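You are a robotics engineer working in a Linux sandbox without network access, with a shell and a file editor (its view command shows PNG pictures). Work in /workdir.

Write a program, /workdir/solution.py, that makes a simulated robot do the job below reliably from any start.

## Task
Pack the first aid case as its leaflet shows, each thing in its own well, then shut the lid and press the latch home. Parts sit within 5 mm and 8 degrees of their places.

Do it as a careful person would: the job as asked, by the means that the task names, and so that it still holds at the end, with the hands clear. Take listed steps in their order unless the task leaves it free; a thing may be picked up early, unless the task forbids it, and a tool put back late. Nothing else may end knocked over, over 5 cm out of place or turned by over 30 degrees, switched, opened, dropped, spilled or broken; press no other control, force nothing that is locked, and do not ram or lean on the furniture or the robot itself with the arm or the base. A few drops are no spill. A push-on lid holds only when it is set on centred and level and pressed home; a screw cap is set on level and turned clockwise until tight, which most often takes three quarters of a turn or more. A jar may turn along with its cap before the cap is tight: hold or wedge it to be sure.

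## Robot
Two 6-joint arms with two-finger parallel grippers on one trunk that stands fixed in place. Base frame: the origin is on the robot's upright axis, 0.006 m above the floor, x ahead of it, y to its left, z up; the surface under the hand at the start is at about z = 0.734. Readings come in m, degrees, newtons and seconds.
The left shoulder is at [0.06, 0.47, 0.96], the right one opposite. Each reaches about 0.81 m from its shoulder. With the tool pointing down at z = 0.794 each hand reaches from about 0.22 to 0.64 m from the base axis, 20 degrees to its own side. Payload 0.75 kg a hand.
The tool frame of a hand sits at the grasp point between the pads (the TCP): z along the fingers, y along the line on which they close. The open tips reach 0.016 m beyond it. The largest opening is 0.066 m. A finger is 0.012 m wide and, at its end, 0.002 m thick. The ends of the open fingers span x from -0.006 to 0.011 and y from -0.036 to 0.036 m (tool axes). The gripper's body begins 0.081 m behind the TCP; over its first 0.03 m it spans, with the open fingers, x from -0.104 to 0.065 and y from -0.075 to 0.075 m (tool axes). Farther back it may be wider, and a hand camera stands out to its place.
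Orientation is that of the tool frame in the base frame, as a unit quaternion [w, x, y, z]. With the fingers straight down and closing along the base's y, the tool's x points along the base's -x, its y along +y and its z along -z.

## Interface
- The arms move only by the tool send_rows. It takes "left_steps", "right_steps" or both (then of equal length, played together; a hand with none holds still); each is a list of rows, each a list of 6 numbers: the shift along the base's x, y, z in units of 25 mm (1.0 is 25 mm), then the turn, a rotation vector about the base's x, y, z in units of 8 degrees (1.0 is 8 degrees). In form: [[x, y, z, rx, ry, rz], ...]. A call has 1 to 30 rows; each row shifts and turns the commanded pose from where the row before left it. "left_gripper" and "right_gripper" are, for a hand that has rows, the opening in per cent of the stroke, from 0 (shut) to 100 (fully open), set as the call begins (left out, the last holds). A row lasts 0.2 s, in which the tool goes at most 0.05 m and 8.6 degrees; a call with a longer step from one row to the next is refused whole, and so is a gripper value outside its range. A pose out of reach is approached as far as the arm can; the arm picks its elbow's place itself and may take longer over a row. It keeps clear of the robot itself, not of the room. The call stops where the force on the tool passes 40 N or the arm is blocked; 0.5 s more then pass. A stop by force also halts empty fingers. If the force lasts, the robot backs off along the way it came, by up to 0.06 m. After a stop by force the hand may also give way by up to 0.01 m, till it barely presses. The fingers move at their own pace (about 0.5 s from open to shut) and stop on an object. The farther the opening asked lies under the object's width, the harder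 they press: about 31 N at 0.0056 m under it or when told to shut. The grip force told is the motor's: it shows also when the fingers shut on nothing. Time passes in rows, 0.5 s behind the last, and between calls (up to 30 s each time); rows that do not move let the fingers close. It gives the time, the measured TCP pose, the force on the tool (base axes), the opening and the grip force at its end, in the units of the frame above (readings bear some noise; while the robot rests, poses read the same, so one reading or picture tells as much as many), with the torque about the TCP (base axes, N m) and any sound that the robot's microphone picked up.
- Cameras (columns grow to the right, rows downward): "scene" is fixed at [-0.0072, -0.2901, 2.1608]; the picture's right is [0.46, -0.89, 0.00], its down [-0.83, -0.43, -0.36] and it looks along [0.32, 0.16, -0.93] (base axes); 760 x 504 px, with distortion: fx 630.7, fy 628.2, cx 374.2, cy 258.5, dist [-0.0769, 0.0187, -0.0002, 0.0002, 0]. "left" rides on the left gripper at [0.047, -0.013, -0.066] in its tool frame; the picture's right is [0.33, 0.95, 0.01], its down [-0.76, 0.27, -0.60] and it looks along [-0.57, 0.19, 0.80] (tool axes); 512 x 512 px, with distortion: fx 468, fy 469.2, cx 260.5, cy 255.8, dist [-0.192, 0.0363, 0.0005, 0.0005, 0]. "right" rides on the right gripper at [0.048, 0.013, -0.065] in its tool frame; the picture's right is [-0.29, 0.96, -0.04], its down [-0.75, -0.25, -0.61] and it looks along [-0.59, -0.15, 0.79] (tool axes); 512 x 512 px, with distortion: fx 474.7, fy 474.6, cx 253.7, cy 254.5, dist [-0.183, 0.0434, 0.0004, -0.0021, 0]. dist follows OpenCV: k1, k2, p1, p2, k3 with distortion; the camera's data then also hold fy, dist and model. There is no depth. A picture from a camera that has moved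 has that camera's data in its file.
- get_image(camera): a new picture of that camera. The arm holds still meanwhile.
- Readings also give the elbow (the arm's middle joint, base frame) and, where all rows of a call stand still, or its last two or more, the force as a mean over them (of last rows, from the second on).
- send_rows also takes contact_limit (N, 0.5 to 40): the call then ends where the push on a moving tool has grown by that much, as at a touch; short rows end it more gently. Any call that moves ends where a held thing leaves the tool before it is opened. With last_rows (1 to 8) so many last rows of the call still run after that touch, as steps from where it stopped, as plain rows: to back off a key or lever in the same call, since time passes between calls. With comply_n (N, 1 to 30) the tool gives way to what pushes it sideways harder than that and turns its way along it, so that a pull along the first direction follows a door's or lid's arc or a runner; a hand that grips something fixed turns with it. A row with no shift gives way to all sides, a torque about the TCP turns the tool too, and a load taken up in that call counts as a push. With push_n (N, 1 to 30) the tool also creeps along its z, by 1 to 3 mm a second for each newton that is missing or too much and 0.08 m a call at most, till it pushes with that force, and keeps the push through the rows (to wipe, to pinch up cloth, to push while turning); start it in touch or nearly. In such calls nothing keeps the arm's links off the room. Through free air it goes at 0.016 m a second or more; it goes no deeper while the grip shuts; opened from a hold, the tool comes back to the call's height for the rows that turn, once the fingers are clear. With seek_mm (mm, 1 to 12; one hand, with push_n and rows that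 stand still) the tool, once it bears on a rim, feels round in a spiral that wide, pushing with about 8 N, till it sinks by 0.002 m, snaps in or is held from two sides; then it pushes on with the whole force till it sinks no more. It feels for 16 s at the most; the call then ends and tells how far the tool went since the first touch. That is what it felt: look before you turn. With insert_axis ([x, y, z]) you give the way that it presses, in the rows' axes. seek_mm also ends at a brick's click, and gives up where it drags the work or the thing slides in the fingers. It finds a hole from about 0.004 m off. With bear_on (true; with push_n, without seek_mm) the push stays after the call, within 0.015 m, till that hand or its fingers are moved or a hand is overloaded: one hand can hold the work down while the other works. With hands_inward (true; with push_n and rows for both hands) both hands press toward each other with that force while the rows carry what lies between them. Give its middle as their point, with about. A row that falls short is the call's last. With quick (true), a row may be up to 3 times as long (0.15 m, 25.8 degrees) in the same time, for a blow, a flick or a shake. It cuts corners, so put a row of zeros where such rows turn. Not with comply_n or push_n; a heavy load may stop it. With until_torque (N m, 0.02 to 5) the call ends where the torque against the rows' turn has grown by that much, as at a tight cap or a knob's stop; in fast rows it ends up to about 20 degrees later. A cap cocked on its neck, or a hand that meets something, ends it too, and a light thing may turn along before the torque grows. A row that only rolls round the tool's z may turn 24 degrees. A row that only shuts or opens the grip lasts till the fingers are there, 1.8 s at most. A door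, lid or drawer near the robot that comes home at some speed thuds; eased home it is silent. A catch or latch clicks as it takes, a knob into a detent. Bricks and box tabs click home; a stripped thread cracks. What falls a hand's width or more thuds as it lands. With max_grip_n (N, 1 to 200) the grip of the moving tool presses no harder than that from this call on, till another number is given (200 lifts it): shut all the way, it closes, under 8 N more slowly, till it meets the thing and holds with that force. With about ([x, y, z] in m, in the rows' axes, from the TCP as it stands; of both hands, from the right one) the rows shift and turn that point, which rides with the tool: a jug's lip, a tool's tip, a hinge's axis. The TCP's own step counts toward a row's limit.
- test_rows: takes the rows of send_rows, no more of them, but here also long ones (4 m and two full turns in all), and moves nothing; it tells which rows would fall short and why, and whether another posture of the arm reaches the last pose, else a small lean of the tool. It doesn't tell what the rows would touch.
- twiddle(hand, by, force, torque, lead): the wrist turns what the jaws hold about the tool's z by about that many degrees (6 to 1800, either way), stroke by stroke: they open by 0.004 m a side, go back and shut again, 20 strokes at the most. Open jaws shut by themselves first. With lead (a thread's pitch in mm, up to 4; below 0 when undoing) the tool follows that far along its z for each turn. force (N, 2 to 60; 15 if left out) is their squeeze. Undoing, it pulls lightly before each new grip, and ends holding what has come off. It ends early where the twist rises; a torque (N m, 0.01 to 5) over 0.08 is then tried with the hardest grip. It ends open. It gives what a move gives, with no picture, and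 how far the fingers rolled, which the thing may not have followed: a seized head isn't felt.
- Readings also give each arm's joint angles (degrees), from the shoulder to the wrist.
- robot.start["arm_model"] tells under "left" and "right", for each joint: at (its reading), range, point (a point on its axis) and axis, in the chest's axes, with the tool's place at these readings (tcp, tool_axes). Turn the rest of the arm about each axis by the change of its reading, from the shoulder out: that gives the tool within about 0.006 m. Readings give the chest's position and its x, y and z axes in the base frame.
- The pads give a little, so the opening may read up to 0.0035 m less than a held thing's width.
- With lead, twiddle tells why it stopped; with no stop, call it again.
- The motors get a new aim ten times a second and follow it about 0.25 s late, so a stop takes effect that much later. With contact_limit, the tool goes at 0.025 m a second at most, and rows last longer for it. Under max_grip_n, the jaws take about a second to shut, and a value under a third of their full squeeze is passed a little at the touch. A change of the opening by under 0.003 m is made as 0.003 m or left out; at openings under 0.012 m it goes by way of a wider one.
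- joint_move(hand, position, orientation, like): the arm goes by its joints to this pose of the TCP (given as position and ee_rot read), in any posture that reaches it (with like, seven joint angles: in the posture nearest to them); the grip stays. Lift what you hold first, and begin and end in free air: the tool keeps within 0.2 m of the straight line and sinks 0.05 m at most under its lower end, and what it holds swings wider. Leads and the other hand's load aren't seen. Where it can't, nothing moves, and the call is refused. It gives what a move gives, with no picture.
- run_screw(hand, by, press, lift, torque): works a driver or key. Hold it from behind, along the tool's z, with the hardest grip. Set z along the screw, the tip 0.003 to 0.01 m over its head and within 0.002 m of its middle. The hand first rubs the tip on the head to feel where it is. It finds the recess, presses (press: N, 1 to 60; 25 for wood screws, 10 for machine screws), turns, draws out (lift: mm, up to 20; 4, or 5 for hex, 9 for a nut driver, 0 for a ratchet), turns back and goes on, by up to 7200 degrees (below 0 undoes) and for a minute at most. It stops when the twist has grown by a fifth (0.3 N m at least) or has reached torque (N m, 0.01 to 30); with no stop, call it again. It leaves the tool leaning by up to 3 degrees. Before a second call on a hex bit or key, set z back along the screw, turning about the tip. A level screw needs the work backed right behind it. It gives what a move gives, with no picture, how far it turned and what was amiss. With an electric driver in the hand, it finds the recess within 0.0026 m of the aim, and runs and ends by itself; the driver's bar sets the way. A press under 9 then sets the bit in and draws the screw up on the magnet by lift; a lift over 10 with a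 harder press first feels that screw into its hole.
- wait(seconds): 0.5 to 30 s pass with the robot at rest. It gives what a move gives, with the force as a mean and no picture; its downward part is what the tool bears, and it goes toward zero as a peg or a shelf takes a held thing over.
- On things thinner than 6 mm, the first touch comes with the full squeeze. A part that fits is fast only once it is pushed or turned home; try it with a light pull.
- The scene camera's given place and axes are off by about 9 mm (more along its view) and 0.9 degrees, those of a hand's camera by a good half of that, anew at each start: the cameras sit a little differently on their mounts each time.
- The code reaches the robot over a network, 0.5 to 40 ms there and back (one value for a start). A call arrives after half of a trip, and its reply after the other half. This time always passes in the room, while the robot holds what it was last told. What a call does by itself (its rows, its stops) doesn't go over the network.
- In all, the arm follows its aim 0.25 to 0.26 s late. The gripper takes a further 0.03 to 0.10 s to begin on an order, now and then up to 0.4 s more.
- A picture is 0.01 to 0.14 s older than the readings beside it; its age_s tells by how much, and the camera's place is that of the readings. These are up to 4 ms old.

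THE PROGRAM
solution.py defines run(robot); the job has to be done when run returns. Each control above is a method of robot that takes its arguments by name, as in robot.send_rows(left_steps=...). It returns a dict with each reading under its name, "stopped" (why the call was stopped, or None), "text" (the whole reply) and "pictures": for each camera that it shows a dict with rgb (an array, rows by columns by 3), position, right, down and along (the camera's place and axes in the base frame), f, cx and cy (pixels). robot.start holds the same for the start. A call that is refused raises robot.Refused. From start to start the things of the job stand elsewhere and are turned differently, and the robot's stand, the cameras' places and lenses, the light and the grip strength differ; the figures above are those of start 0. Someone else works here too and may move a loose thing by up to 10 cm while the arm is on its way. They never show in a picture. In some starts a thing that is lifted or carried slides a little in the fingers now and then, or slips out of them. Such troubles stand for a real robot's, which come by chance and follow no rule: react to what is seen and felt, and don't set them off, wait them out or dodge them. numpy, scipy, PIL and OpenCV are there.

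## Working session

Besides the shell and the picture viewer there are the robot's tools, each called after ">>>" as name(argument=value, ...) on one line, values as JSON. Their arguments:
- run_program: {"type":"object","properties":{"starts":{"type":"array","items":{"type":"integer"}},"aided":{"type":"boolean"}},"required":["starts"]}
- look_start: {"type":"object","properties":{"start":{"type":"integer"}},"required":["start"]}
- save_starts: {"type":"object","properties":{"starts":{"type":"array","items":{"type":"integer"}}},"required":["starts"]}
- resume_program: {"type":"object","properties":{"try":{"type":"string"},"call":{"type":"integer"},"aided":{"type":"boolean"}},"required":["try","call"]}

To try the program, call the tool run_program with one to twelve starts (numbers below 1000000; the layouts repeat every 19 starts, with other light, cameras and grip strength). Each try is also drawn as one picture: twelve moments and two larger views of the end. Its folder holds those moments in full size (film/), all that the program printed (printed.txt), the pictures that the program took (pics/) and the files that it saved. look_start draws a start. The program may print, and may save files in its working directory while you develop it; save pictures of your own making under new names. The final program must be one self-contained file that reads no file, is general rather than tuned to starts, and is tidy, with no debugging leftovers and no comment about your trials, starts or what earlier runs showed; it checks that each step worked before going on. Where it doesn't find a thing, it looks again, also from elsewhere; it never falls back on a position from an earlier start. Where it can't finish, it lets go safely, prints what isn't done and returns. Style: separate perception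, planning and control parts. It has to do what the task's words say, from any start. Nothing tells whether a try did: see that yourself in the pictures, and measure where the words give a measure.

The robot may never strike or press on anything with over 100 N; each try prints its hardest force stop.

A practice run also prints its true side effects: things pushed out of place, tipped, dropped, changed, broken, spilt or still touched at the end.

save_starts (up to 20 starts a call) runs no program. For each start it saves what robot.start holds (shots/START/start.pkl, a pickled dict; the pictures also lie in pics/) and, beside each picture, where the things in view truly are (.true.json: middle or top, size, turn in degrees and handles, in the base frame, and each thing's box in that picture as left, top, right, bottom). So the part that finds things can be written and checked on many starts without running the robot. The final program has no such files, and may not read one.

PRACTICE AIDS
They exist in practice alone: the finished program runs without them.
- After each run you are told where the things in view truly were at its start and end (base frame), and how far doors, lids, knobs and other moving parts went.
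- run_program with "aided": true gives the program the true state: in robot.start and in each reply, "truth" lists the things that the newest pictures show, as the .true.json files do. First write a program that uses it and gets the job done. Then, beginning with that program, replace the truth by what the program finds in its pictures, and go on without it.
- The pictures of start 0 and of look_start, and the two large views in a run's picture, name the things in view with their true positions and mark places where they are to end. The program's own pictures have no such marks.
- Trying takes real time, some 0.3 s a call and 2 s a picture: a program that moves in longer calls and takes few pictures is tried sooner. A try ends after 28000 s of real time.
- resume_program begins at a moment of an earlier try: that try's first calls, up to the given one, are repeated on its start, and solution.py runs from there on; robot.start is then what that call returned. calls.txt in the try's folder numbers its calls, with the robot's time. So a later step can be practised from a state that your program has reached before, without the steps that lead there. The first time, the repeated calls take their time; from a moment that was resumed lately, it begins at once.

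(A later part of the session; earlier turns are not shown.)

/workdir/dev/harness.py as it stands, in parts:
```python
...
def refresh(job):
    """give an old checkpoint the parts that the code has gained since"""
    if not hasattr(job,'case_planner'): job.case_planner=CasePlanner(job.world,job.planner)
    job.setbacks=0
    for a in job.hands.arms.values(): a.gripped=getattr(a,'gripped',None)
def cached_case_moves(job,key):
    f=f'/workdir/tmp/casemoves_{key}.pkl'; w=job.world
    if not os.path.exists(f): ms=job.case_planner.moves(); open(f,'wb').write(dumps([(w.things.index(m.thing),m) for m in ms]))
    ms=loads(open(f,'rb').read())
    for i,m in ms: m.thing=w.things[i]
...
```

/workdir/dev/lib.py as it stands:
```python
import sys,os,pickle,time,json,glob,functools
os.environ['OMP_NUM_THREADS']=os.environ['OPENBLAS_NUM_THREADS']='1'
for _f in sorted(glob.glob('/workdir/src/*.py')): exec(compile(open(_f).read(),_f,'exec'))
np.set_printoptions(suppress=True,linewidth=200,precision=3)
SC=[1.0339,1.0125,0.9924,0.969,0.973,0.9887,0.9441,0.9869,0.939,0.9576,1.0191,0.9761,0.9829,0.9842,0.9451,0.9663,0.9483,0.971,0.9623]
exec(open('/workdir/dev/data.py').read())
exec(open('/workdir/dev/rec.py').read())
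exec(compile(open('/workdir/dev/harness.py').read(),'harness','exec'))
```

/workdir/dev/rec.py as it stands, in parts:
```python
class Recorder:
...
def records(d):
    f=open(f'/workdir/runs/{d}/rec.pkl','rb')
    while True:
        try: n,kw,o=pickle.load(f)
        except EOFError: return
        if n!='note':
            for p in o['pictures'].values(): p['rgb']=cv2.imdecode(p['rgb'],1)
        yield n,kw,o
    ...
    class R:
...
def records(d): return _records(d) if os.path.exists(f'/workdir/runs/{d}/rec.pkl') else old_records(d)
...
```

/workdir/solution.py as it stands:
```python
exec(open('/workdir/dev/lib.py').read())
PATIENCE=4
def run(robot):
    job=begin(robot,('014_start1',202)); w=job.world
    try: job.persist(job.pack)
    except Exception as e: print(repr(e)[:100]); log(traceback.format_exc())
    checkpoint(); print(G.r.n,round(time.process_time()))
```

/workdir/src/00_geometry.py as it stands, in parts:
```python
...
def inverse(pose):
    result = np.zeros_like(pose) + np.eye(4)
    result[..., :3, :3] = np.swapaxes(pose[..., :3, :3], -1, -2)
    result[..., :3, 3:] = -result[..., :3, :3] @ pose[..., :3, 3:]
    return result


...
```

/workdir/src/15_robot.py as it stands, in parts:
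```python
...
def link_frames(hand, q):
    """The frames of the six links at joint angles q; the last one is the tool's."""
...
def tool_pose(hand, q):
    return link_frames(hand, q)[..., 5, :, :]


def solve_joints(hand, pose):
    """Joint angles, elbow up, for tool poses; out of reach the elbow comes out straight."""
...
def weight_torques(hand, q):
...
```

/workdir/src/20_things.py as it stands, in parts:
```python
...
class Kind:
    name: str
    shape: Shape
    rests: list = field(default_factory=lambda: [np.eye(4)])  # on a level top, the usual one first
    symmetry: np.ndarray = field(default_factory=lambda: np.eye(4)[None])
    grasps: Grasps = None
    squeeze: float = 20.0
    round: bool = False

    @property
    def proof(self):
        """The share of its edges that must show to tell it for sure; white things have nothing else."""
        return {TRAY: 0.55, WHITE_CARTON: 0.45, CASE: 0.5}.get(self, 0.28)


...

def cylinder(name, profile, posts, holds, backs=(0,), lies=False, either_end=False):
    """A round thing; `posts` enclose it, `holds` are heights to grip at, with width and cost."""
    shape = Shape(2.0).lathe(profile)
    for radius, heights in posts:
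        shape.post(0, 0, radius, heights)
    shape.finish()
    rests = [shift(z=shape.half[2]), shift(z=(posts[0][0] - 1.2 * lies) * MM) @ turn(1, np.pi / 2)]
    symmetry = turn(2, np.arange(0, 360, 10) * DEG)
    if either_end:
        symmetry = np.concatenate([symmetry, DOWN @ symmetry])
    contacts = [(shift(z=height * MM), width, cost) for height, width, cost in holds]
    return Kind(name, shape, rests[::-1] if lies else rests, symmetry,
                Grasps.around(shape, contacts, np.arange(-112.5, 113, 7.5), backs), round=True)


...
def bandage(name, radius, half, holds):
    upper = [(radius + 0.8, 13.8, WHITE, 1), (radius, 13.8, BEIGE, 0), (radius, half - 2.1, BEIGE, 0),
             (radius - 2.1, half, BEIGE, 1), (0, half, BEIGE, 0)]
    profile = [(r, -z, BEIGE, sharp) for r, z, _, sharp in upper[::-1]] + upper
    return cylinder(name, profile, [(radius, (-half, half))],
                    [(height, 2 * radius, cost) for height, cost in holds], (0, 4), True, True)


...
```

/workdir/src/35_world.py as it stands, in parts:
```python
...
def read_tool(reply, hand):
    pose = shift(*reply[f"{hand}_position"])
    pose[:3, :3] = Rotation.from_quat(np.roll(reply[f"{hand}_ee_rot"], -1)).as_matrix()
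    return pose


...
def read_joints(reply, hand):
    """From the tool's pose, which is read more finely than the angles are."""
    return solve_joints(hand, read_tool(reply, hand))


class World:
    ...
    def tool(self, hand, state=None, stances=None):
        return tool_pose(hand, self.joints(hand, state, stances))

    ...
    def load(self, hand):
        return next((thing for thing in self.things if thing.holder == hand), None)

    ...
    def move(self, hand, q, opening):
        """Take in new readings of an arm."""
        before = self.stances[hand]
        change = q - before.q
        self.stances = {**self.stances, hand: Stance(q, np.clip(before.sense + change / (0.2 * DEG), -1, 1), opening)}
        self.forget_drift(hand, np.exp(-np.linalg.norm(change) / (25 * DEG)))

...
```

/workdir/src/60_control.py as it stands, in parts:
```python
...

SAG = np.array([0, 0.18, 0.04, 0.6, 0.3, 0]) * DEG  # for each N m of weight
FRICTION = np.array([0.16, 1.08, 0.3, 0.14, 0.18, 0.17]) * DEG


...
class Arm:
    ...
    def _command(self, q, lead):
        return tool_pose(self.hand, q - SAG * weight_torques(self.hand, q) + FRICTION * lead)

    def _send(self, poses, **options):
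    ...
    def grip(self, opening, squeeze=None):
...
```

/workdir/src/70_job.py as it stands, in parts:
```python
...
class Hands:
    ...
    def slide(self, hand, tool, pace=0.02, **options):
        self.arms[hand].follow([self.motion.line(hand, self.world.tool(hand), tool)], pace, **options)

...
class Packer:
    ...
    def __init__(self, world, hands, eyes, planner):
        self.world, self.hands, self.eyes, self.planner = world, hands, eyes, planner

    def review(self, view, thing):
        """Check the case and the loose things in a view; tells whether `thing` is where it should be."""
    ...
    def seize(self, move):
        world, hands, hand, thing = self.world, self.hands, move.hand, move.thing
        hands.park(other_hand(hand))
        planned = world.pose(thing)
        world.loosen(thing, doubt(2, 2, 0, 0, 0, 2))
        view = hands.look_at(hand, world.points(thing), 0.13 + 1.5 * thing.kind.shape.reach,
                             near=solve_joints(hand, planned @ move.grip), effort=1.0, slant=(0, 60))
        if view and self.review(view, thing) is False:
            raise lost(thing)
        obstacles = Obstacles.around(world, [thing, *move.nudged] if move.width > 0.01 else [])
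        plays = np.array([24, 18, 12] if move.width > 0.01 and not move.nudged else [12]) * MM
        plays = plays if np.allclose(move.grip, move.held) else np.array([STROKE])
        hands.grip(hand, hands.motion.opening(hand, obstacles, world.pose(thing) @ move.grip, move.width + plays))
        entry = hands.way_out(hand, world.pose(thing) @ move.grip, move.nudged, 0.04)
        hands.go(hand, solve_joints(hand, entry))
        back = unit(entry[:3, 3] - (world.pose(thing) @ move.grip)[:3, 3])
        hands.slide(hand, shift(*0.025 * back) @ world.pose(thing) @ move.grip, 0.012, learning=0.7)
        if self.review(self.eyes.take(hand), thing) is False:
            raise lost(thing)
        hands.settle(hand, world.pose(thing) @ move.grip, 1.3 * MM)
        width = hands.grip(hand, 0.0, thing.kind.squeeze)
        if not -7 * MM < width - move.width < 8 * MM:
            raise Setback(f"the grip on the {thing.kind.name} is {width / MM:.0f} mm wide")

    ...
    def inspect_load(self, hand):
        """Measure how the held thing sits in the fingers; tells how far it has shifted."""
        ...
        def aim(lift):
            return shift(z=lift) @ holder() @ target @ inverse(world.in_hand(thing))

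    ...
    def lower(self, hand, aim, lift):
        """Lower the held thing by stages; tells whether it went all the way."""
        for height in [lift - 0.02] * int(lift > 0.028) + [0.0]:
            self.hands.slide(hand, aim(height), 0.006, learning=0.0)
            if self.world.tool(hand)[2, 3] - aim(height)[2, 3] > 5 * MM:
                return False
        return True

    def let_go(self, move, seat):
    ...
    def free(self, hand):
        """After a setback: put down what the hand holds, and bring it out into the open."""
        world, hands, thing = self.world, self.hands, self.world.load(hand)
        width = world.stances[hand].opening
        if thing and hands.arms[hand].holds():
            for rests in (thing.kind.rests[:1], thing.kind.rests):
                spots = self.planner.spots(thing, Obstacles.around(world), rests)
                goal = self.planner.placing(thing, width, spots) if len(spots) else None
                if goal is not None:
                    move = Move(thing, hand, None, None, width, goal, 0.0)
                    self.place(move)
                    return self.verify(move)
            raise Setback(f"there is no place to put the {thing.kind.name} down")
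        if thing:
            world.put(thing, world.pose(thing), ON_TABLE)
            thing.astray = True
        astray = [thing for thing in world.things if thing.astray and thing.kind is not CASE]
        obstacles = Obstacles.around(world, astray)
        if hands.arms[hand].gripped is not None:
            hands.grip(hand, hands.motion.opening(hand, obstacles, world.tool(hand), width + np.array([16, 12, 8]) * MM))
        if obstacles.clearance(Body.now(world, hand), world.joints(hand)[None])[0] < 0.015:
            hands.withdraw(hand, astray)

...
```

```bash
cd /workdir; head -75 runs/015_start1/log.txt | cut -c1-170
```

```text
[202] MOVE yello l seat c3 grip (-0.0 31.6 36.5 | 116.4 -116.4 20.5) cpu 1
[204] PIC l pick seize
[204]    case sc 0.76 col 1.00 sh 0.17 n 189 sur 1.2
[204]    yello sc 0.62 col 0.84 sh 1.00 n 214 sur 0.7
[205]  grip l 53.8 -> 53.9 0.0 
[206]  move l seize by -17.5 -14.3 -39.8 miss -0.4 -0.6 0.7 | -0.1 -0.2 -0.1 F [ 4. -3.  4.] w 0.0539  
[207]  move l seize by 5.4 -0.6 -14.7 miss -0.2 0.0 0.4 | 0.0 -0.1 -0.1 F [-11.   9.   2.] w 0.0539  
[208] PIC l pick seize
[208]    yello sc 0.51 col 0.52 sh 0.77 n 131 sur 1.0
[209]  move l settle by 8.1 -2.2 -24.0 miss -0.6 -0.4 0.7 | -0.2 -0.3 -0.2 F [-12.   9.   3.] w 0.0539  
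[210]  grip l 0.0 -> 29.1 7.1 
[211]  move l withdraw by 0.0 0.0 30.0 miss -0.2 1.2 -3.6 | 0.3 0.2 0.3 F [-1.  1. -8.] w 0.0291  
[212] PIC l place inspect_load
[212]    yello sc 0.65 col 0.59 sh 0.82 n 88 sur 1.2
[212]  load shift (-1.1 0.4 0.8 | 0.1 1.1 -0.4)
[214]  move l place by -162.5 -225.1 40.0 miss 1.5 -1.4 3.8 | -0.1 0.0 0.1 F [-11.  27.  -3.] w 0.0291  
[215] PIC l place inspect_load
[215]    case sc 0.73 col 0.95 sh 0.15 n 432 sur 2.3
[215]    yello sc 0.76 col 0.76 sh 0.83 n 104 sur 1.1
[215]  load shift (0.2 -0.1 -0.3 | -0.2 -0.7 0.3)
[216]  move l place by 5.5 6.7 -14.3 miss 0.1 -0.2 -1.5 | 0.1 0.6 0.1 F [ 12. -31.  -1.] w 0.0291  
[217]  move l place by 0.4 0.9 -4.6 miss 0.4 0.2 -0.6 | 0.0 -0.2 0.2 F [ 12. -28.  -1.] w 0.0291  
[218] PIC l place inspect_load
[218]    case sc 0.80 col 0.92 sh 0.15 n 395 sur 1.5
[218]    yello sc 0.75 col 0.72 sh 0.83 n 104 sur 0.4
[218]  load shift (0.0 -0.1 -0.0 | 0.0 -0.4 0.1)
[220] PIC r place witness
[220]    case sc 0.73 col 0.95 sh 0.51 n 344 sur 1.6
[220]    yello sc 0.69 col 0.91 sh 0.94 n 234 sur 3.8
[220]  witness shift -0.7 0.2 0.6 | 0.1 0.1 0.1
[221]  move l settle by -0.6 -1.0 0.4 miss -0.5 0.3 -0.4 | 0.2 0.1 0.1 F [ 5. -8. -4.] w 0.0291  
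[222]  move l lower by 0.5 -0.3 -19.6 miss 0.2 -2.9 9.5 | -0.8 -0.5 -0.4 F [ 2. -7.  8.] w 0.0291  
[223]  move l place by -0.2 2.9 10.5 miss 0.8 -0.4 1.7 | -0.3 -0.0 -0.4 F [-1.  0. -6.] w 0.0291  
[225]  move l withdraw by -4.4 -4.4 29.3 miss -1.2 0.9 -5.9 | 0.2 -0.0 -0.1 F [-7. 19. -5.] w 0.0291  
[226]  move l place by -2.3 -3.2 -7.8 miss 0.5 -0.1 5.8 | -0.4 -0.2 0.1 F [-11.  26.  -2.] w 0.0291  
[227] PIC l place inspect_load
[227]    case sc 0.73 col 0.98 sh 0.15 n 438 sur 1.3
[227]    yello sc 0.80 col 0.79 sh 0.82 n 103 sur 2.7
[227]  load shift (-0.1 0.1 -0.2 | 1.0 -0.4 0.1)
[228]  move l place by 6.3 6.4 -15.9 miss 0.6 0.3 0.4 | -0.2 0.2 0.3 F [ 12. -28.  -1.] w 0.0291  
[229]  move l place by -0.0 0.3 -7.2 miss 0.2 -1.3 3.4 | -0.5 0.0 0.1 F [ 4. -6.  4.] w 0.0291  
[230] PIC l place inspect_load
[230]    case sc 0.80 col 0.89 sh 0.15 n 391 sur 0.8
[230]    yello sc 0.76 col 0.75 sh 0.82 n 102 sur 0.5
[230]  load shift (-0.0 0.1 -0.0 | 0.1 -0.1 0.1)
[232] PIC r place witness
[232]    case sc 0.77 col 0.97 sh 0.56 n 347 sur 1.5
[232]    yello sc 0.71 col 0.91 sh 0.94 n 234 sur 3.7
[232]  witness shift -0.5 -0.0 0.6 | -0.1 0.1 0.0
[233]  move l settle by -0.2 0.8 -3.7 miss 0.1 -0.7 1.3 | 0.0 -0.5 -0.1 F [-2.  9.  2.] w 0.0291  
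[234]  move l settle by -0.1 0.7 -1.3 miss -0.2 1.2 -1.2 | 0.5 -0.2 -0.0 F [ 2. -7.  3.] w 0.0291  
[235]  move l settle by 0.2 -1.2 1.2 miss -0.5 -1.0 0.8 | -0.2 0.2 -0.3 F [-2.  4. -5.] w 0.0291  
[236]  move l settle by 0.5 1.0 -0.8 miss -1.2 2.0 -2.8 | 0.4 0.5 0.3 F [-2.  5.  0.] w 0.0291  
[237]  move l lower by 1.2 -2.0 -17.2 miss 1.0 -0.7 1.1 | -0.1 -0.1 -0.1 F [-2.  5.  3.] w 0.0291  
[238]  move l lower by -1.0 0.7 -18.9 miss 1.5 -2.7 3.6 | -0.4 -0.3 -0.3 F [ 3. -4.  5.] w 0.0291  
[238]  release at 0.6 2.3 6.6 3.4 tilt 21.4
[239]  grip l 45.8 -> 46.2 0.1 
[241]  move l withdraw by 0.5 2.3 29.9 miss 1.0 -0.4 -0.6 | -0.0 -0.2 -0.0 F [ 2. -7. -6.] w 0.0462  
[242]  grip l 66.0 -> 66.0 0.0 
[244] PIC l carry_out verify_seat
[244]    case sc 0.74 col 0.90 sh 0.46 n 600 sur 1.3
[244]    suppose 1 0.47 0.9 0.6 -1.0 1.0
[244]    suppose 1 0.42 0.9 0.6 -1.7 1.2
[244]    yello sc 0.53 col 0.66 sh 1.00 n 265 sur 2.0
[244] DONE yello l seat c3 [0.9 0.6 -1.0 / 1.0] ''
[244] MOVE long l seat c4 grip (-8.1 -0.0 -45.7 | -0.0 37.5 0.0) cpu 7
[247] PIC l pick seize
[247]    long sc 0.47 col 0.99 sh 1.00 n 203 sur 0.7
[248]  grip l 54.0 -> 53.9 0.1 
[249]  move l seize by -14.8 7.2 -78.8 miss 0.4 0.0 -0.9 | -0.1 -0.1 0.0 F [ 5. -0.  2.] w 0.0539  
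[250]  move l seize by -0.4 -0.0 -14.1 miss 0.7 -0.6 -0.5 | -0.1 0.0 -0.0 F [-10.   0.   6.] w 0.0539  
[251] PIC l pick seize
[251]    reel sc 0.29 col 0.74 sh 0.27 n 54 sur 1.2
[251]    long sc 0.67 col 0.98 sh 1.00 n 151 sur 3.3
[252]  move l settle by -2.0 1.2 -25.5 miss -0.5 0.4 -0.0 | 0.1 -0.3 -0.3 F [-10.  -1.   6.] w 0.0539  
```

```bash
cd /workdir; sed -n 76,100p runs/015_start1/log.txt | cut -c1-170; python3 dev/show.py 015_start1 220:yello 232:yello 251 244:yello
```

```text
[253]  grip l 0.0 -> 12.4 18.3 
[253] DONE long l seat c4 [-366.5 -70.2 -41.2 / 89.6] Setback('the grip on the long crepe bandage is 12 mm wide')
[254]  grip l 28.4 -> 28.5 0.1 
[255]  move l withdraw by -7.4 -7.4 48.9 miss 1.1 0.8 -1.0 | 0.2 -0.2 0.2 F [11.  1. -8.] w 0.0285  
[255] MOVE long l seat c4 grip (-8.1 0.0 -45.8 | -0.0 37.5 0.0) cpu 8
[256]  grip l 66.0 -> 66.0 0.1 
[258] PIC l pick seize
[258]    long sc 0.36 col 0.87 sh 1.00 n 182 sur 1.3
[259]  grip l 54.0 -> 53.9 0.0 
[260]  move l seize by 1.6 24.7 -64.8 miss 0.8 -0.1 1.0 | -0.1 0.2 0.1 F [4. 1. 4.] w 0.0539  
[261]  move l seize by -0.8 0.1 -16.0 miss 0.2 0.6 0.6 | 0.2 -0.0 0.1 F [-9. -1.  6.] w 0.0539  
[262] PIC l pick seize
[262]    long sc 0.46 col 0.87 sh 1.00 n 153 sur 1.2
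[263]  move l settle by -1.3 -0.5 -26.6 miss 0.4 -0.2 0.3 | 0.1 -0.3 -0.1 F [-9. -1.  6.] w 0.0539  
[264]  grip l 0.0 -> 13.0 16.6 
[264] DONE long l seat c4 [-365.8 -69.1 -41.2 / 89.7] Setback('the grip on the long crepe bandage is 13 mm wide')
[265]  grip l 29.0 -> 28.8 0.0 
[266]  move l withdraw by -7.4 7.4 48.9 miss -0.4 -0.5 -0.5 | 0.1 0.2 0.2 F [10.  0. -7.] w 0.0288  
[266] MOVE long l seat c4 grip (-8.1 -0.0 -45.8 | -0.0 37.5 0.0) cpu 10
[267]  grip l 66.0 -> 65.7 0.1 
[269] PIC l pick seize
[269]    long sc 0.37 col 0.83 sh 1.00 n 182 sur 2.3
[270]  grip l 54.0 -> 53.6 0.1 
[271]  move l seize by -3.0 26.0 -72.8 miss -0.6 -0.8 0.5 | -0.2 0.3 0.2 F [4. 0. 4.] w 0.0536  
[272]  move l seize by 0.6 0.8 -15.5 miss 0.8 -0.0 -0.1 | -0.2 0.3 0.3 F [-10.   0.   5.] w 0.0536  
```

View /workdir/tmp/show.png

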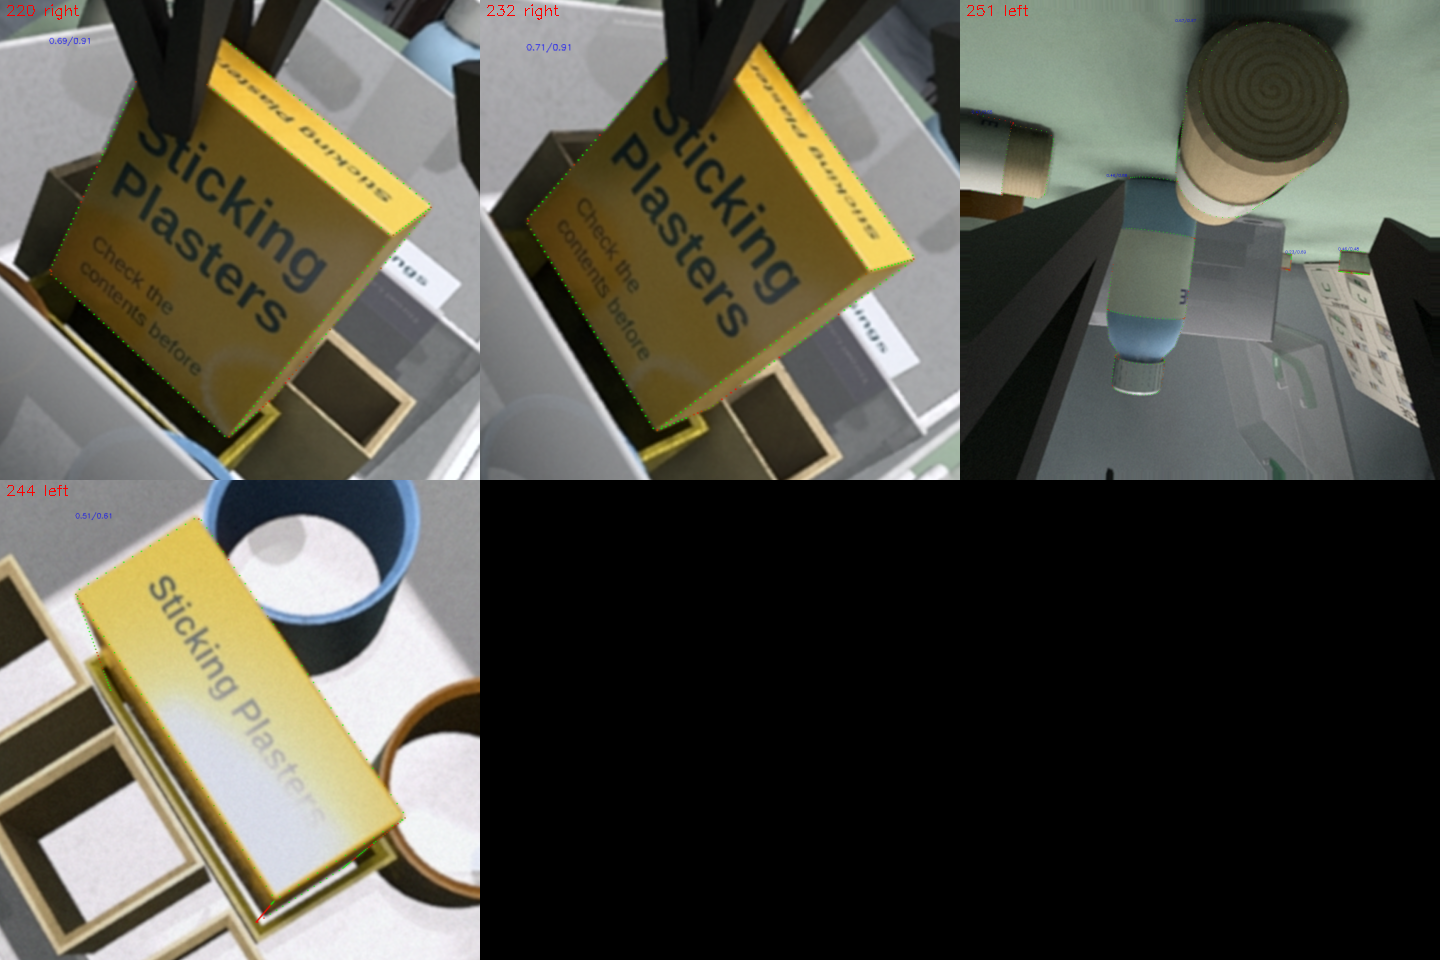

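```bash
cd /workdir; cat > dev/t_servo.py <<'E'
exec(open('/workdir/dev/lib.py').read())
def chain(parts):
    """(call no, kw, reply) along a chain of resumed runs: [(dir, first, last)]"""
    for d,a,b in parts:
        n=a
        for name,kw,o in records(d):
            if name=='start':
                if a==0: yield 0,{},o
                continue
            if name=='note': continue
            n+=1
            if n>b: break
            if name=='send_rows': yield n,kw,o
def commands(parts):
    C={}
    for n,kw,o in chain(parts):
        if n==0: C={h:read_tool(o,h) for h in HANDS}; Q={h:read_joints(o,h) for h in HANDS}; continue
        for h in HANDS:
            if h+'_steps' in kw:
                path=[C[h]]
                for r in kw[h+'_steps']:
                    r=np.array(r); T=path[-1].copy(); T[:3,3]+=r[:3]*.025; T[:3,:3]=Rotation.from_rotvec(r[3:]*8*DEG).as_matrix()@T[:3,:3]; path.append(T)
                C[h]=path[-1]; q=read_joints(o,h); yield n,h,np.array(path),Q[h],q,o; Q[h]=q
def joint_torque(h,q,o):
    F=link_frames(h,q); f=np.array(o[h+'_force']); t=np.array(o[h+'_ft_torque'])
    return np.array([F[j,:3,AXES[j]]@(np.cross(F[5,:3,3]-F[j,:3,3],f)+t) for j in range(6)])
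E
for d in 010_start1 012_start1 013_start1 014_start1 015_start1; do head -1 runs/$d/log.txt | cut -c1-60; tail -1 runs/$d/calls.txt; done; ls runs
```

```text
[1]  move l begin by 0.0 -0.0 179.7 miss -0.6 0.5 -3.1 | 0.3
71 239.1 s get_image
[71] MOVE case r spot c2 grip (-6.5 -4.4 71.4 | -116.4 -116.
117 329.2 s get_image
[120] PIC r verify_seat
123 349.3 s get_image
[125] PIC l find_again sweep
241 586.9 s get_image
[202] MOVE yello l seat c3 grip (-0.0 31.6 36.5 | 116.4 -116
299 692.5 s send_rows
002_start1
003_start1
004_start1
005_start1
005_start11
005_start18
005_start9
006_start19
006_start21
006_start23
006_start25
006_start27
006_start29
006_start31
006_start32
006_start35
006_start36
007_start15
007_start18
008_start1
008_start9
009_start39
009_start47
010_start0
010_start1
010_start2
010_start3
010_start4
010_start5
011_start1
012_start1
013_start1
014_start1
015_start1
```

```bash
cd /workdir; ls runs/013_start1/ck runs/012_start1/ck; cat > tmp/s1.py <<'E'
exec(open('/workdir/dev/t_servo.py').read())
np.set_printoptions(precision=2,suppress=True,linewidth=200)
for n,h,path,q0,q,o in commands([('010_start1',0,71),('012_start1',71,117),('013_start1',117,123),('014_start1',123,202),('015_start1',202,241)]):
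    if n<208 or h!='left': continue
    qc=solve_joints(h,path); e=(q-qc[-1]-SAG*weight_torques(h,q))/DEG
    print(n,len(path)-1,'dcmd',((qc[-1]-qc[0])/DEG)[[0,1,2,4]],'dq',((q-q0)/DEG)[[0,1,2,4]],'err',e[[0,1,2,4]],'tau',joint_torque(h,q,o)[[0,1,2]], 'g',weight_torques(h,q)[1].round(1))
E
python3 tmp/s1.py
```

```text
runs/012_start1/ck:
117.pkl
71.pkl
88.pkl

runs/013_start1/ck:
120.pkl
123.pkl
209 8 dcmd [ 0.41  3.77 -2.11 -1.59] dq [ 0.35  3.49 -1.52 -2.18] err [-0.13 -2.26 -0.18  2.12] tau [0.04 0.72 4.25] g 10.9
210 1 dcmd [0. 0. 0. 0.] dq [ 0.15  0.29 -0.51  0.18] err [ 0.02 -1.97 -0.69  2.31] tau [0.04 0.86 3.64] g 10.9
211 6 dcmd [-0.01 -5.03 -0.99  3.96] dq [ 0.02 -2.44 -1.12  3.92] err [ 0.05  0.64 -0.83  2.26] tau [0.22 4.56 2.89] g 10.8
213 30 dcmd [-26.9   18.71 -40.6   27.74] dq [-26.59  17.88 -43.4   28.89] err [ 0.36 -0.52 -3.65  3.42] tau [1.09 2.95 5.68] g 12.7
214 1 dcmd [-0.34  0.82 -0.97  0.24] dq [-0.32  1.42 -2.24  1.02] err [ 0.38  0.06 -4.92  4.2 ] tau [1.81 4.07 6.27] g 12.8
216 9 dcmd [ 0.91 -3.54  5.69 -4.63] dq [ 0.63 -1.8   6.64 -4.97] err [ 0.11  1.82 -3.97  3.85] tau [-2.62 -1.93 -6.16] g 12.7
217 5 dcmd [-0.34 -0.17  1.42 -1.39] dq [-0.08 -0.5   2.13 -1.87] err [ 0.36  1.51 -3.26  3.37] tau [-1.42 -2.01 -6.  ] g 12.6
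221 4 dcmd [-0.08 -0.07  0.18 -0.33] dq [-0.12  0.01  0.02  0.  ] err [ 0.32  1.59 -3.42  3.7 ] tau [ 0.24  1.58 -0.67] g 12.6
222 7 dcmd [ 0.31  3.43  1.36 -2.68] dq [-0.04  0.17  1.83 -3.12] err [-0.04 -1.67 -2.96  3.25] tau [-1.03 -5.24 -4.01] g 12.6
223 5 dcmd [ 0.04 -3.53 -1.74  2.81] dq [ 0.22 -0.61 -1.25  2.35] err [ 0.15  1.26 -2.47  2.79] tau [-0.57  3.57  1.98] g 12.6
225 8 dcmd [-0.79  1.72 -5.01  5.05] dq [-0.67 -0.08 -4.33  4.62] err [ 0.27 -0.54 -1.79  2.36] tau [1.47 4.11 5.27] g 12.6
226 4 dcmd [-0.45  1.3  -0.17 -0.55] dq [-0.33  0.93 -1.38  0.43] err [ 0.38 -0.92 -3.    3.34] tau [1.3  3.54 6.16] g 12.7
228 9 dcmd [ 1.27 -4.25  7.03 -5.87] dq [ 1.07 -2.06  7.05 -5.86] err [ 0.18  1.29 -2.97  3.35] tau [-1.93 -1.64 -5.89] g 12.6
229 4 dcmd [-0.32  2.58  0.57 -0.92] dq [-0.02  0.    0.81 -1.2 ] err [ 0.47 -1.29 -2.74  3.07] tau [ 0.45 -2.86 -2.75] g 12.5
233 4 dcmd [-0.04  0.06  0.43 -0.39] dq [-0.22  0.06  0.49 -0.45] err [ 0.29 -1.3  -2.68  3.01] tau [ 1.38 -0.51  1.1 ] g 12.5
234 4 dcmd [ 0.4  -0.11  0.01  0.36] dq [0.07 0.14 0.09 0.33] err [-0.04 -1.05 -2.6   2.98] tau [-0.91 -2.64 -2.57] g 12.5
235 4 dcmd [ 0.06 -2.27 -0.18 -0.69] dq [ 0.13 -0.13 -0.14 -0.36] err [ 0.02  1.1  -2.56  3.31] tau [0.39 3.47 2.72] g 12.5
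236 4 dcmd [-0.25  1.92  0.28  0.58] dq [0.02 0.04 0.47 0.32] err [ 0.29 -0.77 -2.38  3.05] tau [0.39 0.37 1.  ] g 12.5
237 7 dcmd [-0.08  1.75  1.08 -3.02] dq [ 0.01  1.27  0.82 -2.71] err [ 0.38 -1.26 -2.64  3.35] tau [ 0.51 -1.23  0.3 ] g 12.6
238 7 dcmd [-0.01  1.36  0.83 -2.08] dq [-0.04  1.18  0.75 -2.29] err [ 0.35 -1.44 -2.72  3.14] tau [ 0.3  -3.38 -2.65] g 12.6
239 1 dcmd [0. 0. 0. 0.] dq [-0.04 -0.05  0.69 -0.58] err [ 0.31 -1.49 -2.02  2.56] tau [-0.12 -2.81 -2.9 ] g 12.6
241 6 dcmd [ 0.41 -4.97 -0.86  2.77] dq [ 0.15 -2.4  -0.9   3.03] err [ 0.05  1.1  -2.07  2.81] tau [-0.72  2.99  0.34] g 12.5
```

```bash
cd /workdir; cat > tmp/s2.py <<'E'
exec(open('/workdir/dev/t_servo.py').read())
from scipy.optimize import least_squares
np.set_printoptions(precision=2,suppress=True,linewidth=200)
chains=[[('010_start1',0,71),('012_start1',71,117),('013_start1',117,123),('014_start1',123,202),('015_start1',202,299)]]+[[(d,0,999)] for d in ['010_start0','010_start2','010_start3','010_start4','010_start5','009_start39','009_start47']]
D={}
for c,parts in enumerate(chains):
    for n,h,path,q0,q,o in commands(parts): D.setdefault((c,h),[]).append((n,path,q0,q,joint_torque(h,q,o),o['stopped']))
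pickle.dump(D,open('/workdir/tmp/servo2.pkl','wb'))
E
python3 tmp/s2.py; cat > tmp/s3.py <<'E'
exec(open('/workdir/dev/lib.py').read())
from scipy.optimize import least_squares
np.set_printoptions(precision=2,suppress=True,linewidth=200)
D=pickle.load(open('/workdir/tmp/servo2.pkl','rb')); ALL=[]
for (c,h),L in D.items():
    C=np.array([l[1][-1] for l in L]); Cp=np.array([l[1][max(-4,-len(l[1]))] for l in L]); q=np.array([l[3] for l in L]); q0=np.array([l[2] for l in L]); tau=weight_torques(h,q)
    d=solve_joints(h,C)-solve_joints(h,Cp); ok=(np.sign(d)==np.sign(q-q0))&(np.abs(q-q0)>.6*DEG)&(np.abs(d)>.05*DEG); s=np.sign(d)
    def err(x):
        T=C.copy(); T[:,:3,3]+=x[:3]*MM; T[:,:3,:3]=Rotation.from_rotvec(x[3:6]*DEG).as_matrix()@T[:,:3,:3] if 0 else T[:,:3,:3]@Rotation.from_rotvec(x[3:6]*DEG).as_matrix(); return (q-solve_joints(h,T))/DEG
    def res(x): return ((err(x)-SAG/DEG*tau+s*x[6:12])*ok).ravel()
    r=least_squares(res,np.zeros(12),loss='soft_l1',f_scale=.15)
    print(c,h[0],len(L),r.x,np.sqrt((res(r.x).reshape(-1,6)**2).sum(0)/ok.sum(0)))
    ALL.append((c,err(r.x),tau,s,ok,q-q0))
e,tau,s,ok,dq=(np.vstack([a[k] for a in ALL]) for k in range(1,6))
for j in (1,2,4):
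    A=np.c_[tau[:,j],s[:,j],s[:,j]*np.abs(tau[:,j]),np.ones(len(s))][ok[:,j]]; x=np.linalg.lstsq(A,e[ok[:,j],j],rcond=None)[0]; print(j,x,np.std(A@x-e[ok[:,j],j]))
for lo in range(2,14,1):
    k=ok[:,1]&(tau[:,1]>lo)&(tau[:,1]<lo+1)
    print(lo,*[f'{np.mean(x):.2f}+-{np.std(x):.2f}({len(x)})' for x in ((e[:,1]-.18*tau[:,1])[k&(s[:,1]==z)] for z in (1,-1)) if len(x)])
E
python3 tmp/s3.py
```

```text
0 l 128 [-0.04  1.19  9.26  0.6  -0.82  0.04  0.17  1.1   0.42  0.16  0.2   0.22] [0.17 0.26 0.37 0.2  0.28 0.23]
0 r 89 [-1.63 -0.95  6.68 -0.87 -0.73 -0.03  0.17  1.21  0.41  0.21  0.2   0.24] [0.18 0.41 0.35 0.62 0.9  0.49]
1 l 20 [-0.55  0.78  9.51  1.04 -0.85  0.03  0.27  0.92  0.42  0.14  0.34  0.32] [0.15 0.29 0.22 0.16 0.22 0.22]
1 r 24 [-0.6  -0.24  7.18 -0.74 -0.7  -0.12  0.23  1.06  0.46  0.31  0.29  0.24] [0.13 0.15 0.15 0.13 0.18 0.19]
2 l 31 [-1.16 -0.34 12.46  1.14 -0.77 -0.15  0.22  1.02  0.4   0.19  0.22  0.18] [0.18 0.35 0.34 0.22 0.25 0.19]
2 r 56 [-2.21 -0.76  5.07 -0.58 -0.65  0.05  0.24  0.99  0.51  0.21  0.24  0.31] [0.15 0.32 0.32 0.17 0.2  0.23]
3 l 42 [-2.18 -0.1   6.43  0.56 -0.97  0.11  0.16  0.92  0.42  0.13  0.29  0.32] [0.23 0.35 0.38 0.18 0.24 0.27]
3 r 51 [-1.03 -2.38  7.71 -1.08 -0.71 -0.02  0.25  0.91  0.47  0.17  0.22  0.24] [0.19 0.22 0.25 0.17 0.24 0.31]
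4 l 19 [-0.84  0.2   8.92  1.02 -0.58 -0.04  0.22  0.87  0.4   0.19  0.2   0.28] [0.24 0.37 0.27 0.23 0.28 0.31]
4 r 23 [-0.66 -0.65  8.51 -0.89 -0.7  -0.04  0.21  1.01  0.28  0.12  0.27  0.17] [0.18 0.13 0.16 0.14 0.18 0.2 ]
5 l 51 [ 0.16 -1.6   7.75  0.77 -0.75 -0.03  0.19  0.86  0.42  0.12  0.32  0.33] [0.16 0.28 0.31 0.17 0.2  0.25]
5 r 50 [-1.27 -2.64  7.2  -0.76 -0.71  0.12  0.2   0.98  0.37  0.18  0.27  0.29] [0.16 0.26 0.28 0.18 0.21 0.25]
6 l 91 [-1.43  0.8  10.09  1.25 -0.67 -0.12  0.19  0.95  0.5   0.14  0.22  0.25] [0.2  0.28 0.23 0.25 0.23 0.3 ]
6 r 93 [-1.32 -0.48  7.75 -0.49 -0.61 -0.26  0.18  0.99  0.42  0.33  0.4   0.3 ] [1.37 1.43 2.18 2.37 2.6  1.82]
7 l 21 [-1.87  2.57  6.62  0.78 -0.51 -0.05  0.12  0.92  0.3   0.15  0.25  0.35] [0.14 0.27 0.22 0.16 0.18 0.21]
7 r 23 [-0.1   0.25  8.46 -0.91 -0.57 -0.11  0.17  0.83  0.34  0.22  0.33  0.23] [0.17 0.23 0.28 0.13 0.25 0.18]
1 [ 0.12 -0.46 -0.07  0.34] 0.5059647735117494
2 [ 0.06 -0.63  0.04 -0.08] 0.8188387911810205
4 [ 0.27 -0.38  0.3   0.06] 0.9729550039884955
2 -0.85+-0.00(1) 0.71+-0.47(36)
3 -0.60+-0.17(37) 0.88+-0.17(122)
4 -0.64+-0.12(12) 0.82+-0.15(10)
5 -0.84+-0.19(25) 0.94+-0.14(25)
6 -0.90+-0.19(57) 0.97+-0.18(18)
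7 -0.98+-0.36(42) 0.95+-0.18(25)
8 -1.27+-0.46(63) 1.02+-0.31(28)
9 -1.24+-0.37(55) 1.16+-0.56(11)
10 -1.66+-0.92(31) 0.93+-0.43(14)
11 -1.69+-1.34(33) 0.67+-1.78(10)
12 -1.57+-0.33(20) 0.93+-0.17(8)
13 -1.30+-0.00(1)
```

```bash
cd /workdir; cat > tmp/s4.py <<'E'
exec(open('/workdir/dev/lib.py').read())
from scipy.optimize import least_squares
np.set_printoptions(precision=3,suppress=True,linewidth=200)
D=pickle.load(open('/workdir/tmp/servo2.pkl','rb')); A=[]
for (c,h),L in D.items():
    st=[i for i,l in enumerate(L) if l[5]]; L=L[:st[0]] if st else L
    if (c,h)==(6,'right'): L=L[:40]
    C=np.array([l[1][-1] for l in L]); Cp=np.array([l[1][max(-4,-len(l[1]))] for l in L]); q=np.array([l[3] for l in L]); q0=np.array([l[2] for l in L]); tau=weight_torques(h,q)
    d=solve_joints(h,C)-solve_joints(h,Cp); ok=(np.sign(d)==np.sign(q-q0))&(np.abs(q-q0)>.6*DEG)&(np.abs(d)>.05*DEG)&np.array([2<len(l[1])<31 for l in L])[:,None]; s=np.sign(d)
    A.append((c,h,C,q,tau,s,ok,q-q0,d,np.array([l[4] for l in L])))
def parts(x):
    sag,f,g=x[:18].reshape(3,6); R=[]
    for (c,h,C,q,tau,s,ok,*_),y in zip(A,x[18:].reshape(-1,7)):
        T=C.copy(); T[:,:3,3]+=y[:3]*MM; T[:,:3,:3]=Rotation.from_rotvec(y[3:6]*DEG).as_matrix()@T[:,:3,:3] if MODE else T[:,:3,:3]@Rotation.from_rotvec(y[3:6]*DEG).as_matrix()
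        R.append((((q-solve_joints(h,T))/DEG-sag*tau+s*(f+g*np.abs(tau))*(1+y[6]))*ok))
    return R
for MODE in (0,):
    r=least_squares(lambda x:np.r_[np.vstack(parts(x)).ravel(),x[24::7],.01*x[:18]],np.r_[SAG/DEG,FRICTION/DEG,np.zeros(6+7*len(A))],loss='soft_l1',f_scale=.15,max_nfev=30)
    print(r.x[:18].reshape(3,6)); print(r.x[18:].reshape(-1,7).round(2)); R=np.vstack(parts(r.x)); ok=np.vstack([a[6] for a in A]); dq=np.vstack([a[7] for a in A]); s=np.vstack([a[5] for a in A]); d=np.vstack([a[8] for a in A])
    for lo,hi in((0,.3),(.3,1),(1,3),(3,30)):
        k=ok&(np.abs(d)>lo*DEG)&(np.abs(d)<hi*DEG); print(lo,hi,k.sum(0),'bias',(R*s*k).sum(0)/k.sum(0),'mad',np.array([1.48*np.median(np.abs(R[k[:,j],j])) for j in range(6)]))
E
python3 tmp/s4.py
```

```text
[[ 0.     0.145  0.081  0.561  0.273  0.694]
 [ 0.168  0.536  0.374  0.172  0.235  0.282]
 [ 0.     0.066  0.016  0.031  0.086 -1.126]]
[[ 0.95  0.88  8.51  0.58 -0.79  0.03 -0.04]
 [-0.92 -0.29  6.46 -0.86 -0.68 -0.06  0.05]
 [ 0.53  0.61  9.14  1.06 -0.93  0.01  0.02]
 [ 0.55  0.33  7.   -0.75 -0.7  -0.1   0.1 ]
 [-0.33 -0.36 12.67  1.13 -0.73 -0.16 -0.02]
 [-1.19 -0.65  5.08 -0.59 -0.59  0.09  0.04]
 [-1.39 -0.35  6.35  0.56 -0.96  0.11  0.01]
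 [ 0.12 -1.98  7.58 -1.09 -0.7  -0.01 -0.01]
 [ 0.21 -0.31  8.79  1.06 -0.52 -0.06 -0.03]
 [ 0.45 -0.12  8.51 -0.93 -0.68 -0.03 -0.05]
 [ 1.24 -1.89  7.68  0.78 -0.73 -0.04 -0.02]
 [-0.24 -2.26  7.11 -0.76 -0.69  0.11 -0.  ]
 [-0.46  0.54  9.99  1.26 -0.63 -0.12  0.01]
 [-0.14  0.02  7.31 -0.9  -0.72  0.01  0.02]
 [-1.39  2.07  6.77  0.78 -0.53 -0.04 -0.02]
 [ 1.04  0.72  8.11 -0.92 -0.59 -0.14 -0.07]]
0 0.3 [32 22 22 16 17  3] bias [0.058 0.114 0.143 0.129 0.161 0.225] mad [0.144 0.16  0.23  0.184 0.366 0.243]
0.3 1 [107 105 117  59  86  48] bias [0.002 0.068 0.062 0.029 0.06  0.084] mad [0.112 0.197 0.257 0.182 0.19  0.279]
1 3 [190 278 228 178 221  50] bias [-0.02   0.002  0.019  0.009 -0.008  0.137] mad [0.153 0.166 0.261 0.16  0.196 0.27 ]
3 30 [207 188 207 289 279 489] bias [ 0.01  -0.063 -0.064 -0.027 -0.019 -0.017] mad [0.167 0.181 0.254 0.176 0.211 0.227]
```

```bash
cd /workdir; python3 - <<'E'
def sub(p,*pairs):
    s=open(p).read()
    for a,b in pairs:
        assert s.count(a)==1,(p,a,s.count(a)); s=s.replace(a,b)
    open(p,'w').write(s)
open('dev/sub.py','w').write('''def sub(p,*pairs):
    p='/workdir/'+p; s=open(p).read()
    for a,b in pairs:
        assert s.count(a)==1,(p,a,s.count(a)); s=s.replace(a,b)
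    open(p,'w').write(s)
''')
sub('src/60_control.py',("""SAG = np.array([0, 0.18, 0.04, 0.6, 0.3, 0]) * DEG  # for each N m of weight
FRICTION = np.array([0.16, 1.08, 0.3, 0.14, 0.18, 0.17]) * DEG
""","""FRICTION = np.array([0.15, 0.48, 0.3, 0.14, 0.17, 0.18]) * DEG  # how far an unloaded joint trails
DRAG = np.array([0, 0.066, 0.015, 0.03, 0.06, 0]) * DEG  # how much farther for each N m of weight
SAG = np.array([0, 0.145, 0.08, 0.56, 0.27, 0]) * DEG  # how far it sinks for each N m of weight
"""),("""        return tool_pose(self.hand, q - SAG * weight_torques(self.hand, q) + FRICTION * lead)
""","""        weight = weight_torques(self.hand, q)
        return tool_pose(self.hand, q - SAG * weight + (FRICTION + DRAG * np.abs(weight)) * lead)
"""))
sub('src/20_things.py',("""    squeeze: float = 20.0
""","""    squeeze: float = 20.0
    give: float = 7 * MM  # how far under its width the jaws may close
"""),("def cylinder(name, profile, posts, holds, backs=(0,), lies=False, either_end=False):","def cylinder(name, profile, posts, holds, backs=(0,), lies=False, either_end=False, **traits):"),
("backs), round=True)","backs), round=True, **traits)"),
("(0, 4), True, True)","(0, 4), True, True, squeeze=8.0, give=16 * MM)"))
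sub('src/70_job.py',("if not -7 * MM < width","if not -thing.kind.give < width"),
("""        for height in [lift - 0.02] * int(lift > 0.028) + [0.0]:
            self.hands.slide(hand, aim(height), 0.006, learning=0.0)
            if self.world.tool(hand)[2, 3] - aim(height)[2, 3] > 5 * MM:
                return False
        return True
""","""        height = (lift - 0.02) * (lift > 0.028)
        self.hands.slide(hand, aim(height), 0.006, learning=0.0)
        self.inspect_load(hand)
        if self.world.tool(hand)[2, 3] - aim(height)[2, 3] > max(0.4 * (lift - height), 5 * MM):
            return False
        if height:
            self.hands.slide(hand, aim(0.0), 0.008, learning=0.0)
        return True
"""),
("""        width = world.stances[hand].opening
        if thing and""","""        width = self.widths[hand]
        if thing and"""),
("""        self.world, self.hands, self.eyes, self.planner = world, hands, eyes, planner
""","""        self.world, self.hands, self.eyes, self.planner = world, hands, eyes, planner
        self.widths = dict.fromkeys(HANDS, 0.0)  # of what each hand gripped last
"""),
("""        width = hands.grip(hand, 0.0, thing.kind.squeeze)
""","""        self.widths[hand] = move.width
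        width = hands.grip(hand, 0.0, thing.kind.squeeze)
        self.widths[hand] = max(width, move.width)
"""))
sub('dev/harness.py',("""    job.setbacks=0
""","""    job.setbacks=0
    if not hasattr(job.packer,'widths'):
        job.packer.widths=dict.fromkeys(HANDS,.03)
        for h,a in job.hands.arms.items():
            q=job.world.stances[h].q; old=tool_pose(h,q-np.array([0,.18,.04,.6,.3,0])*DEG*weight_torques(h,q)+np.array([.16,1.08,.3,.14,.18,.17])*DEG*a.lead); new=a._command(q,a.lead); a.command=a.command@inverse(old)@new; a.learning=1.
"""))
E
sed -i "s/('014_start1',202)/('015_start1',244)/" solution.py; ls runs/015_start1/ck
```

```text
202.pkl
244.pkl
255.pkl
266.pkl
278.pkl
289.pkl
299.pkl
```

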